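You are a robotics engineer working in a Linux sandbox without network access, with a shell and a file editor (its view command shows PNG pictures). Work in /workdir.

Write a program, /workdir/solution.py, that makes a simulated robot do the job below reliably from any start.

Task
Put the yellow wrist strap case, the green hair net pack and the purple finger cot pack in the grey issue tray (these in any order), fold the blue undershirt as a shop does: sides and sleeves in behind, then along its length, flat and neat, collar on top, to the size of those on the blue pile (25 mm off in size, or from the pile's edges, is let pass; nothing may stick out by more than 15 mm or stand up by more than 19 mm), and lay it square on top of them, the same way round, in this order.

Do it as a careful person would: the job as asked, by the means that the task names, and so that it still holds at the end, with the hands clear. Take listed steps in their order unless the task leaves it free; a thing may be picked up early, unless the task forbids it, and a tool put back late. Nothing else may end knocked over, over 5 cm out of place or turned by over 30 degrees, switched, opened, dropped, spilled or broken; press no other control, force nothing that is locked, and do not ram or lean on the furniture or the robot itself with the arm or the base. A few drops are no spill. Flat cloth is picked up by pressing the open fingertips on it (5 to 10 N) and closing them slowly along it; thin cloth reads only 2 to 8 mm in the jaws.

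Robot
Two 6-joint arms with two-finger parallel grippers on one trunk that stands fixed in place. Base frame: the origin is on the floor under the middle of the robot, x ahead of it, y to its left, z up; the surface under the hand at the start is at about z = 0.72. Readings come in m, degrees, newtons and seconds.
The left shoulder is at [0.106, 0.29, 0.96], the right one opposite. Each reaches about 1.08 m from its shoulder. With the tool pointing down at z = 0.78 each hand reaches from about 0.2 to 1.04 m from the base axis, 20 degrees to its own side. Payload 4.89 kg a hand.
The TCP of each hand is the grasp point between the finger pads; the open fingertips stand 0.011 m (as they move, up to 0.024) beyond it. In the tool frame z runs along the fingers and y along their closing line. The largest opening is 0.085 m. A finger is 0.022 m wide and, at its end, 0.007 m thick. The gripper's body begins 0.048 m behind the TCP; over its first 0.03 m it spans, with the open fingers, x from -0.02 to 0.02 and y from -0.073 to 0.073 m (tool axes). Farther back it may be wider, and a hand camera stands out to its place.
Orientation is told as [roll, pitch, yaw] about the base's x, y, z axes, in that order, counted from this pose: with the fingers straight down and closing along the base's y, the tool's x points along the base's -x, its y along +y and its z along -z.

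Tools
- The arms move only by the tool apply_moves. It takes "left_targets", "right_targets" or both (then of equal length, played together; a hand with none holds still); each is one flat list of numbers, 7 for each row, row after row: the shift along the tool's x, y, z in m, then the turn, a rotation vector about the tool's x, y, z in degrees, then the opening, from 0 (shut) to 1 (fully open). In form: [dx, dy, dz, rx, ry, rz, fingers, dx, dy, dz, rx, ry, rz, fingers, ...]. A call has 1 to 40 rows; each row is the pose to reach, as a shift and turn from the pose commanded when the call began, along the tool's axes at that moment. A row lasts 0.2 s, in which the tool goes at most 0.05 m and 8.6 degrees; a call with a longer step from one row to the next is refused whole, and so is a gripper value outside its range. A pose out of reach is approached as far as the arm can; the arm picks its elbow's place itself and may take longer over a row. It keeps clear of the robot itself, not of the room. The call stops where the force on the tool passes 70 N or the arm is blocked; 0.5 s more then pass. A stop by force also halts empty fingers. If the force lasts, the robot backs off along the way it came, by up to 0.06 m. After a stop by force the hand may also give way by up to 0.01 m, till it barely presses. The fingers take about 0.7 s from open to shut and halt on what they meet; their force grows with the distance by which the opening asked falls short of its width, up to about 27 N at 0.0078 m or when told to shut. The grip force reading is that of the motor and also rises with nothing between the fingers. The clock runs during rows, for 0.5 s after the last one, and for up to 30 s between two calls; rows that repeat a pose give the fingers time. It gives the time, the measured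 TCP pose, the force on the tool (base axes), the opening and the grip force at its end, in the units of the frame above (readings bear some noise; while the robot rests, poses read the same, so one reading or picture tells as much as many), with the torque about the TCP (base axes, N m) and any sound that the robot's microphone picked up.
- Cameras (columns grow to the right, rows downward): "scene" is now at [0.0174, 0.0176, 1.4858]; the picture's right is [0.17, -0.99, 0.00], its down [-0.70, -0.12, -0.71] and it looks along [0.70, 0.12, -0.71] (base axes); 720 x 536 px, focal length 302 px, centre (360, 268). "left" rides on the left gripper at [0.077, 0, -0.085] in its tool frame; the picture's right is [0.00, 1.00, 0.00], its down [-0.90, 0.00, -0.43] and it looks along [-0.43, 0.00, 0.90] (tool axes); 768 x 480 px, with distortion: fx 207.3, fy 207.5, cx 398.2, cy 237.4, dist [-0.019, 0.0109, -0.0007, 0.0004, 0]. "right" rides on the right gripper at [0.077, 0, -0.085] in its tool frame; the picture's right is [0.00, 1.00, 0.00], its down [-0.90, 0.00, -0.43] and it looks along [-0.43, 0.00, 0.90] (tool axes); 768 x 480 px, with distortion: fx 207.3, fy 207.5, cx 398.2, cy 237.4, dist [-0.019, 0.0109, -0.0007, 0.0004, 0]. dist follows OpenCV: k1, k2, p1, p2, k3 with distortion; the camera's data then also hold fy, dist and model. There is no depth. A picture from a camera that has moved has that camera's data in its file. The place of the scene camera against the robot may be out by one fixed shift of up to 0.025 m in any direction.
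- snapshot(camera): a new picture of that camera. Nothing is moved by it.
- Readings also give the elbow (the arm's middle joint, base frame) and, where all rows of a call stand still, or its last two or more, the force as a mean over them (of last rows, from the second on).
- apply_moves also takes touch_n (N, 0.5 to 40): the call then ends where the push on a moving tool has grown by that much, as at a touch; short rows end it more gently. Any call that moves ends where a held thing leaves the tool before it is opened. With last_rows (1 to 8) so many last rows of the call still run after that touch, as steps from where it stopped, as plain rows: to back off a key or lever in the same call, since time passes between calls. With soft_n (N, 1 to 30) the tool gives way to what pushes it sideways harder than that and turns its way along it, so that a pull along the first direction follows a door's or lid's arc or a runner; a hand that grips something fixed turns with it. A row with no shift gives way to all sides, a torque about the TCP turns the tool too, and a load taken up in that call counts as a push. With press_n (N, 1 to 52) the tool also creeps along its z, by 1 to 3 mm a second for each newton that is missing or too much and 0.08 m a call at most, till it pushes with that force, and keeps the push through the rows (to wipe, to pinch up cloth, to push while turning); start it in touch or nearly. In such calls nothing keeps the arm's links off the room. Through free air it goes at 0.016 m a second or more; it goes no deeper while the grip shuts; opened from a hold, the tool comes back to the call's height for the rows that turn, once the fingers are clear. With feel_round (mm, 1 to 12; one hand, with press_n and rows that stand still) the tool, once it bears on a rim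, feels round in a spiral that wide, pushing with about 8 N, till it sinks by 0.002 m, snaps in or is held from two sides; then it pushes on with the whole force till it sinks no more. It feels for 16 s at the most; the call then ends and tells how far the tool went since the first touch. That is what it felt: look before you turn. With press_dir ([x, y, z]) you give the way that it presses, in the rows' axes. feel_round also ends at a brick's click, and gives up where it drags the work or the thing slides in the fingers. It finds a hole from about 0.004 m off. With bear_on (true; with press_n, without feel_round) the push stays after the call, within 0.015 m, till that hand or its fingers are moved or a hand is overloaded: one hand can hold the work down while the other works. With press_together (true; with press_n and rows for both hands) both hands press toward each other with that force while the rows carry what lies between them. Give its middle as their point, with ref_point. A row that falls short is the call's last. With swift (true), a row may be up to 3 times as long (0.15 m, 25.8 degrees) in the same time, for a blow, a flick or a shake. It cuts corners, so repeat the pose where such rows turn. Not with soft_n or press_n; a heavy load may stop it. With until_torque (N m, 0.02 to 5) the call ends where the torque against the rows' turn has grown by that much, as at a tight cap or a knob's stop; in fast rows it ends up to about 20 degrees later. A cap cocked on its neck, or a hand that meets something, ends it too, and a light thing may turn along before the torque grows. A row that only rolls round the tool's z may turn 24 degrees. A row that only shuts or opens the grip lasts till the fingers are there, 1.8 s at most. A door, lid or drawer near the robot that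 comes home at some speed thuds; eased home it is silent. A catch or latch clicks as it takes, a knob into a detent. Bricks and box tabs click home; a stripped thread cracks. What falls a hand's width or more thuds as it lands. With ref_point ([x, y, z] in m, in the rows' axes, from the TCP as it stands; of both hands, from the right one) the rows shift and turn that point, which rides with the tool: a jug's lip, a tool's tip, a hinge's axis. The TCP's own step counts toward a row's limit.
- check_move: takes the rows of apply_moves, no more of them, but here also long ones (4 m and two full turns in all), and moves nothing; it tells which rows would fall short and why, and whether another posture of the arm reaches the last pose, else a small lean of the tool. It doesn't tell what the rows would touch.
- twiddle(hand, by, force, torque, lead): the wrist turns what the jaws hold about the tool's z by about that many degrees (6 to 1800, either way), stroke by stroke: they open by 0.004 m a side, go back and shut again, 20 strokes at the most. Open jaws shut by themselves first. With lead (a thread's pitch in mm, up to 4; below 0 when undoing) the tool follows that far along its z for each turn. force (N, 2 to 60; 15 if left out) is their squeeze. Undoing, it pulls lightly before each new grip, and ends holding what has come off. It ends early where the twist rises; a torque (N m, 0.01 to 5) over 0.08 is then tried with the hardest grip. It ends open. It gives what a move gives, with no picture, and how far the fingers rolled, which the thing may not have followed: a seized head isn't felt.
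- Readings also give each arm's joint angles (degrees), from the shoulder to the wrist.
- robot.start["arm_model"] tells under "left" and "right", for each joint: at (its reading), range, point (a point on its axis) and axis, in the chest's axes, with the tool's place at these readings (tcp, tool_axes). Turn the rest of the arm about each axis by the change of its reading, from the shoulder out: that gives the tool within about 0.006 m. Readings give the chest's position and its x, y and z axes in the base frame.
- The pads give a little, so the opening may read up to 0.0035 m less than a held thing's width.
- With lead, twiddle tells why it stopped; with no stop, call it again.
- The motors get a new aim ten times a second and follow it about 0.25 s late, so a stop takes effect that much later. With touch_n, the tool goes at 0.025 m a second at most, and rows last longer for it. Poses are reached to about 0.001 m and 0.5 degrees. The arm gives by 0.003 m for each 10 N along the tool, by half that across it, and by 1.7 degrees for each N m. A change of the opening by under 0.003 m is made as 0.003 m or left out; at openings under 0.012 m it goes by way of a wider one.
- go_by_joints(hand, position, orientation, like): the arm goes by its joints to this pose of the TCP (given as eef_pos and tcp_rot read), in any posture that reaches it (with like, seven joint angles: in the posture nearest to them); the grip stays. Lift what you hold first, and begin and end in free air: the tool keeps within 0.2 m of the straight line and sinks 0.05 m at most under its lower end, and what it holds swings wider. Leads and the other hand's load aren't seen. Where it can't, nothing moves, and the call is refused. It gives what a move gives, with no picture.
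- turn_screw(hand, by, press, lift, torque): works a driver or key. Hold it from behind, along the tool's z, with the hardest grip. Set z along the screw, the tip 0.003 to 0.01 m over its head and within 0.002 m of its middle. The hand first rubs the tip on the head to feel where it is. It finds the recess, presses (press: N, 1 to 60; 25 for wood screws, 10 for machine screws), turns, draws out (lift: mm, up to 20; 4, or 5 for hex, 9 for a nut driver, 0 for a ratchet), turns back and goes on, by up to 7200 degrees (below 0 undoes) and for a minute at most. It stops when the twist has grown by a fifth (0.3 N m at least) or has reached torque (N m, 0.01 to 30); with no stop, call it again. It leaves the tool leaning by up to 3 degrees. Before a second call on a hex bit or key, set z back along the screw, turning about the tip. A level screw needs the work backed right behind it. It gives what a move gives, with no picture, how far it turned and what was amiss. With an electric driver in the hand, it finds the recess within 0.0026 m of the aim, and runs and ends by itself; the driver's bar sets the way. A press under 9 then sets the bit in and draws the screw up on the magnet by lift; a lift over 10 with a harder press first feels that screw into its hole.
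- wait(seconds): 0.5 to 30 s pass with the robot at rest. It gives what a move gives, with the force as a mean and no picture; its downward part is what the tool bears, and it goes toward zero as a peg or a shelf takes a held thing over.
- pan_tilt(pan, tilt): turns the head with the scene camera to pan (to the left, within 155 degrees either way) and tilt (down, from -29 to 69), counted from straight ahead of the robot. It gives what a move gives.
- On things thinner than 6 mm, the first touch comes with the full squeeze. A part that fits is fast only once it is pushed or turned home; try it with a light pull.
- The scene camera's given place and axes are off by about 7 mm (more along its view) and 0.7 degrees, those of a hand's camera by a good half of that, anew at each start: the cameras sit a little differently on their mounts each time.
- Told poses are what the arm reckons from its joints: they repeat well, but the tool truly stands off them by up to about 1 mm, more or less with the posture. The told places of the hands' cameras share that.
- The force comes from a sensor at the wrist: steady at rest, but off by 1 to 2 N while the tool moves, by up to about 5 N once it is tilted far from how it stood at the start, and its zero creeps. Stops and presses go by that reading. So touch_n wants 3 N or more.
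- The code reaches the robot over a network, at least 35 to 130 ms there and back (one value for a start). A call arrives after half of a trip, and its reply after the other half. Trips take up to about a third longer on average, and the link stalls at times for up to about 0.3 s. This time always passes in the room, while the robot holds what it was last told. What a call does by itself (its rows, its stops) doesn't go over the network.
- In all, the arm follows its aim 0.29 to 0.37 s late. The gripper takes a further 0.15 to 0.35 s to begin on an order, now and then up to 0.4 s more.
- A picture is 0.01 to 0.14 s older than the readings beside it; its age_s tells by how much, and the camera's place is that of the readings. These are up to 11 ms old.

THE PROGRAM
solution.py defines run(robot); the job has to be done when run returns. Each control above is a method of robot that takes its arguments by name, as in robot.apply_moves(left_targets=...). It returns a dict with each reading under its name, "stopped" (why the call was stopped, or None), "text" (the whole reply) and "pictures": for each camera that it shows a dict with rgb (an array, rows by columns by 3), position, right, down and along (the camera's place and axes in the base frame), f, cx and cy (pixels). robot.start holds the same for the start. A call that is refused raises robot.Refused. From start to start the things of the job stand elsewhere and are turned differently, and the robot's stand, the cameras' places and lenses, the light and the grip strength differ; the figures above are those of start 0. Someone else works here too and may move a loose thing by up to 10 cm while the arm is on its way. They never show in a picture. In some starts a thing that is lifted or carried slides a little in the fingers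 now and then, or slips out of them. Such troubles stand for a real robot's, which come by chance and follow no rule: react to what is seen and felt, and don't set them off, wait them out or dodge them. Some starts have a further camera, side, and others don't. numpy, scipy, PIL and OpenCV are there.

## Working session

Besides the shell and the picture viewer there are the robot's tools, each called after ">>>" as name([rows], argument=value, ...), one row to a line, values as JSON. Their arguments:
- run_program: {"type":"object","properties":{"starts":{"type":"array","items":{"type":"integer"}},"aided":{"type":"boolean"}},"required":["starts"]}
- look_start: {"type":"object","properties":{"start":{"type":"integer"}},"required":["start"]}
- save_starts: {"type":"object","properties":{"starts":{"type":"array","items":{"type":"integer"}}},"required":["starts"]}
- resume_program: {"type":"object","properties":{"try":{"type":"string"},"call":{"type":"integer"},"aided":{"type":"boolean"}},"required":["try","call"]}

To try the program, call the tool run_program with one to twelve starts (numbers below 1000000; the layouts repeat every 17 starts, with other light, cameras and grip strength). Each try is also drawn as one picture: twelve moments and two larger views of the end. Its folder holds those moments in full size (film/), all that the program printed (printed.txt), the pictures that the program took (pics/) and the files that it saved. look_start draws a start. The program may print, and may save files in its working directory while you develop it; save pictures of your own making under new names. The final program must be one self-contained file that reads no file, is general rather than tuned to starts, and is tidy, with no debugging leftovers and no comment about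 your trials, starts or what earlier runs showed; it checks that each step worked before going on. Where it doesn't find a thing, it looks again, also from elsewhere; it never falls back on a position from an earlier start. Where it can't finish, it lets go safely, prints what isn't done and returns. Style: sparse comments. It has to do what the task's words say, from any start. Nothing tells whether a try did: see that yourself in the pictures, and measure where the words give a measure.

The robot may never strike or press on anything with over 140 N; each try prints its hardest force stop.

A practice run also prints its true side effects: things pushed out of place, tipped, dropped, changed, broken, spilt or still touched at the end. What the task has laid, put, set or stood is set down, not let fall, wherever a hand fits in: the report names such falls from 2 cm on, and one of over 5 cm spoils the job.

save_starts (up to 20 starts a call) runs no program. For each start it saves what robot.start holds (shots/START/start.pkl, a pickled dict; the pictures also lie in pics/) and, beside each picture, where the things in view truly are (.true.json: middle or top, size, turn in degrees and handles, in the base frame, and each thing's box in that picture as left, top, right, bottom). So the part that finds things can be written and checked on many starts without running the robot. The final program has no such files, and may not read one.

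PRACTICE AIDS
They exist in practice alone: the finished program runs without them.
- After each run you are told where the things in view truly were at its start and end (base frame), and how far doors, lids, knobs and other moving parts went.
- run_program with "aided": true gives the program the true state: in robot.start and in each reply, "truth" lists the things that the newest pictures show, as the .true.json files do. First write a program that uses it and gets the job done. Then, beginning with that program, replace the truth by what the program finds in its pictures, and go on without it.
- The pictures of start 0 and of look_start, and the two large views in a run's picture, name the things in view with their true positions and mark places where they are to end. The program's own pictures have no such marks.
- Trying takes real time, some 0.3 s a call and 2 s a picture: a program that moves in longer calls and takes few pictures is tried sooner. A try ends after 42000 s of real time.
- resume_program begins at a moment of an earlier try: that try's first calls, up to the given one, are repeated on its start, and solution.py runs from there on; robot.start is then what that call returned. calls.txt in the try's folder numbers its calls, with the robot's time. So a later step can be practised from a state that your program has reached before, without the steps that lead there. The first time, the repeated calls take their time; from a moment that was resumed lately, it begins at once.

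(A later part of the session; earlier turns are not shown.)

View /workdir/v/a.png

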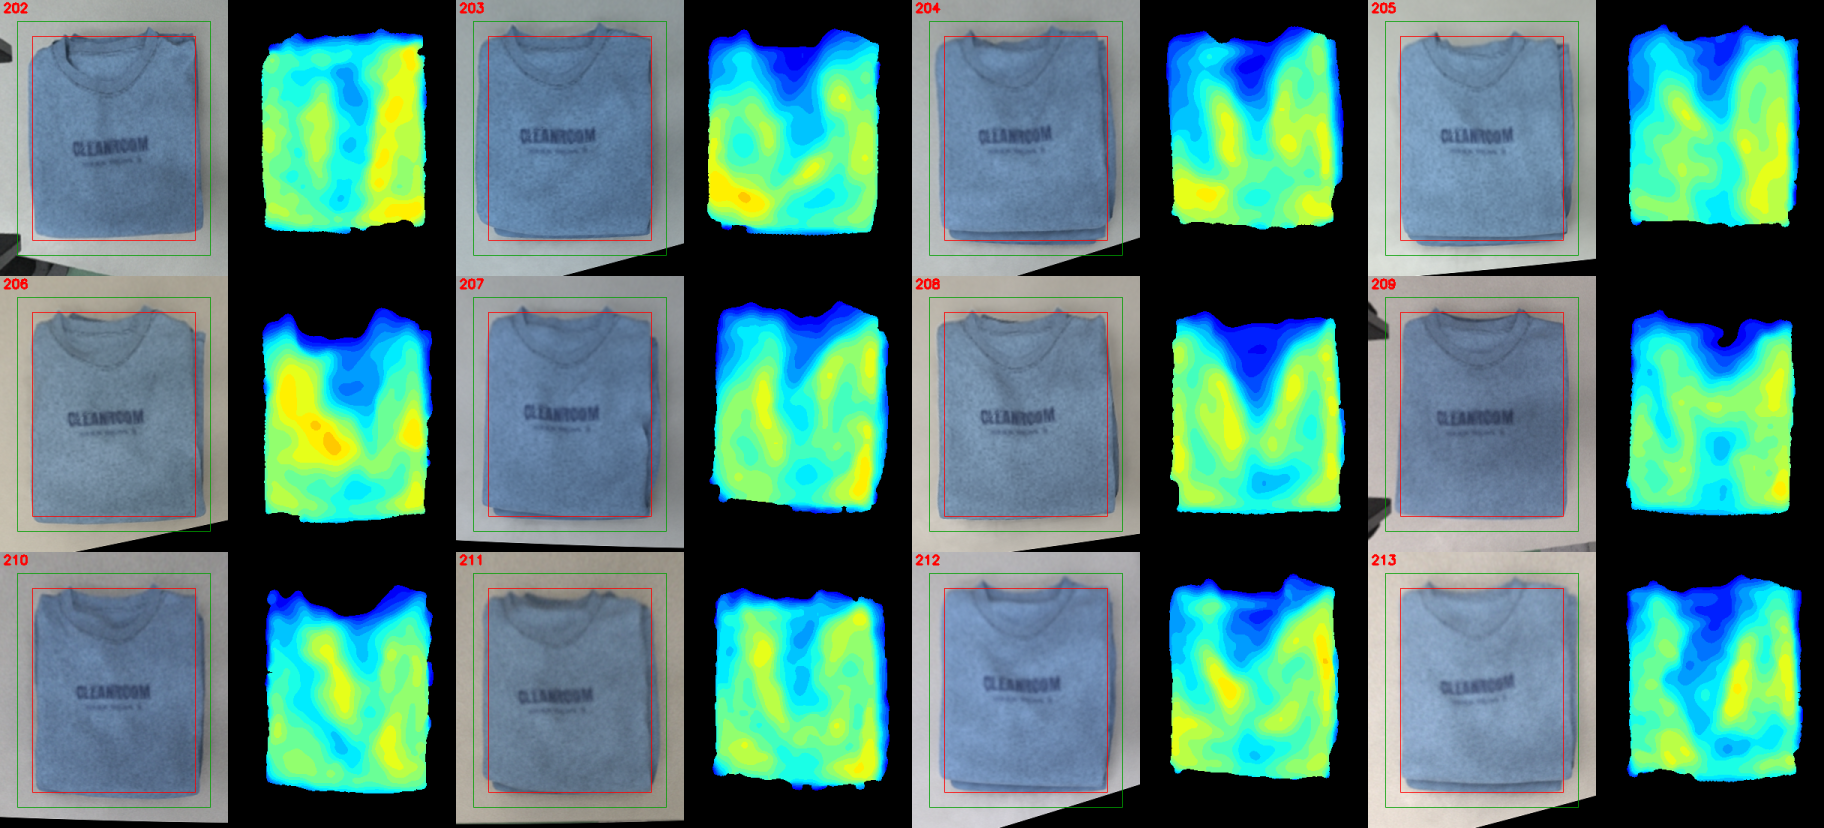

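View /workdir/v/b.png

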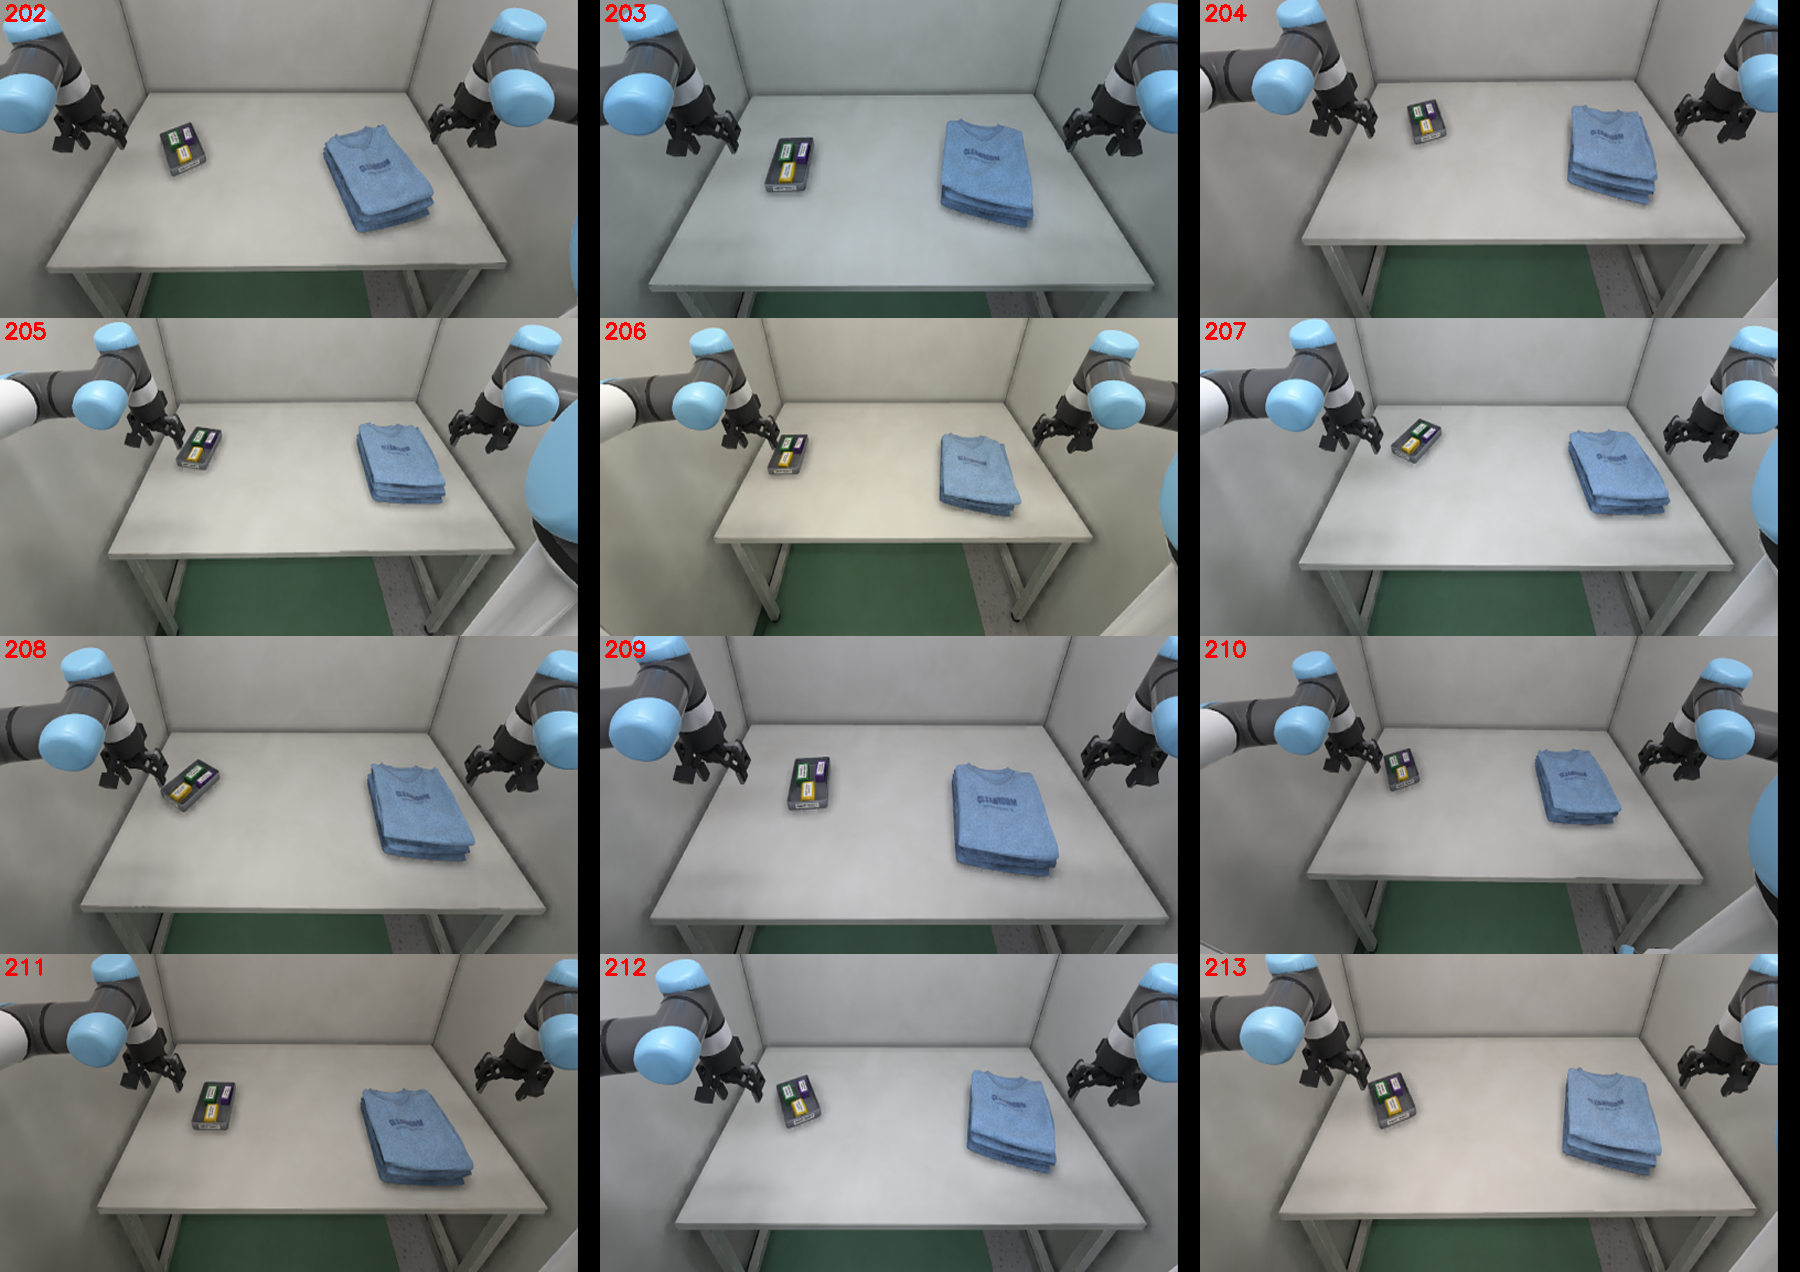

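```bash
cd /workdir && cmp solution.py solution_076.py && echo "same as validated build" && python3 -m py_compile solution.py && echo compiles && wc -l solution.py && echo "--- file access / debugging / truth leftovers:" && grep -nE "\bopen\(|imread|imwrite|pickle|np\.(load|save)|truth|\.true\.json|TODO|DEBUG" solution.py; echo "--- imports:"; grep -nE "^(import|from) " solution.py; echo "--- prints:"; grep -n "print(" solution.py; echo "--- comments:"; grep -n "#" solution.py | head -60
```

```text
same as validated build
compiles
1869 solution.py
--- file access / debugging / truth leftovers:
--- imports:
1:import contextlib
2:import functools
3:import itertools
4:import math
6:import cv2
7:import numpy as np
8:from scipy import ndimage, optimize
9:from scipy.spatial import cKDTree
10:from scipy.spatial.distance import cdist
11:from scipy.spatial.transform import Rotation
--- prints:
1793:                    print(f"Starting the shirt over: {failure}.")
1822:            print(f"Not done: {what} ({trouble}).")
--- comments:
33:# ---------------------------------------------------------------- geometry
78:# ---------------------------------------------------------------- arms
326:# ---------------------------------------------------------------- pictures
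328:# Ranges of ln(B/R) and of ln(G/sqrt(RB)) after white balance.
752:# ---------------------------------------------------------------- the bench
868:# ---------------------------------------------------------------- packs
1109:# ---------------------------------------------------------------- handling cloth
1353:# ---------------------------------------------------------------- the shirt
1681:        turned += 11 * self.arms.pose("left").axes[:2, 2] @ direction(pile.yaw + 90)  # a leaning hand swings the fold aside
1752:        edges[0, 0] += FOLDED_HEIGHT / 4  # the fold bulges out beyond the top face
1810:# ---------------------------------------------------------------- the job
```

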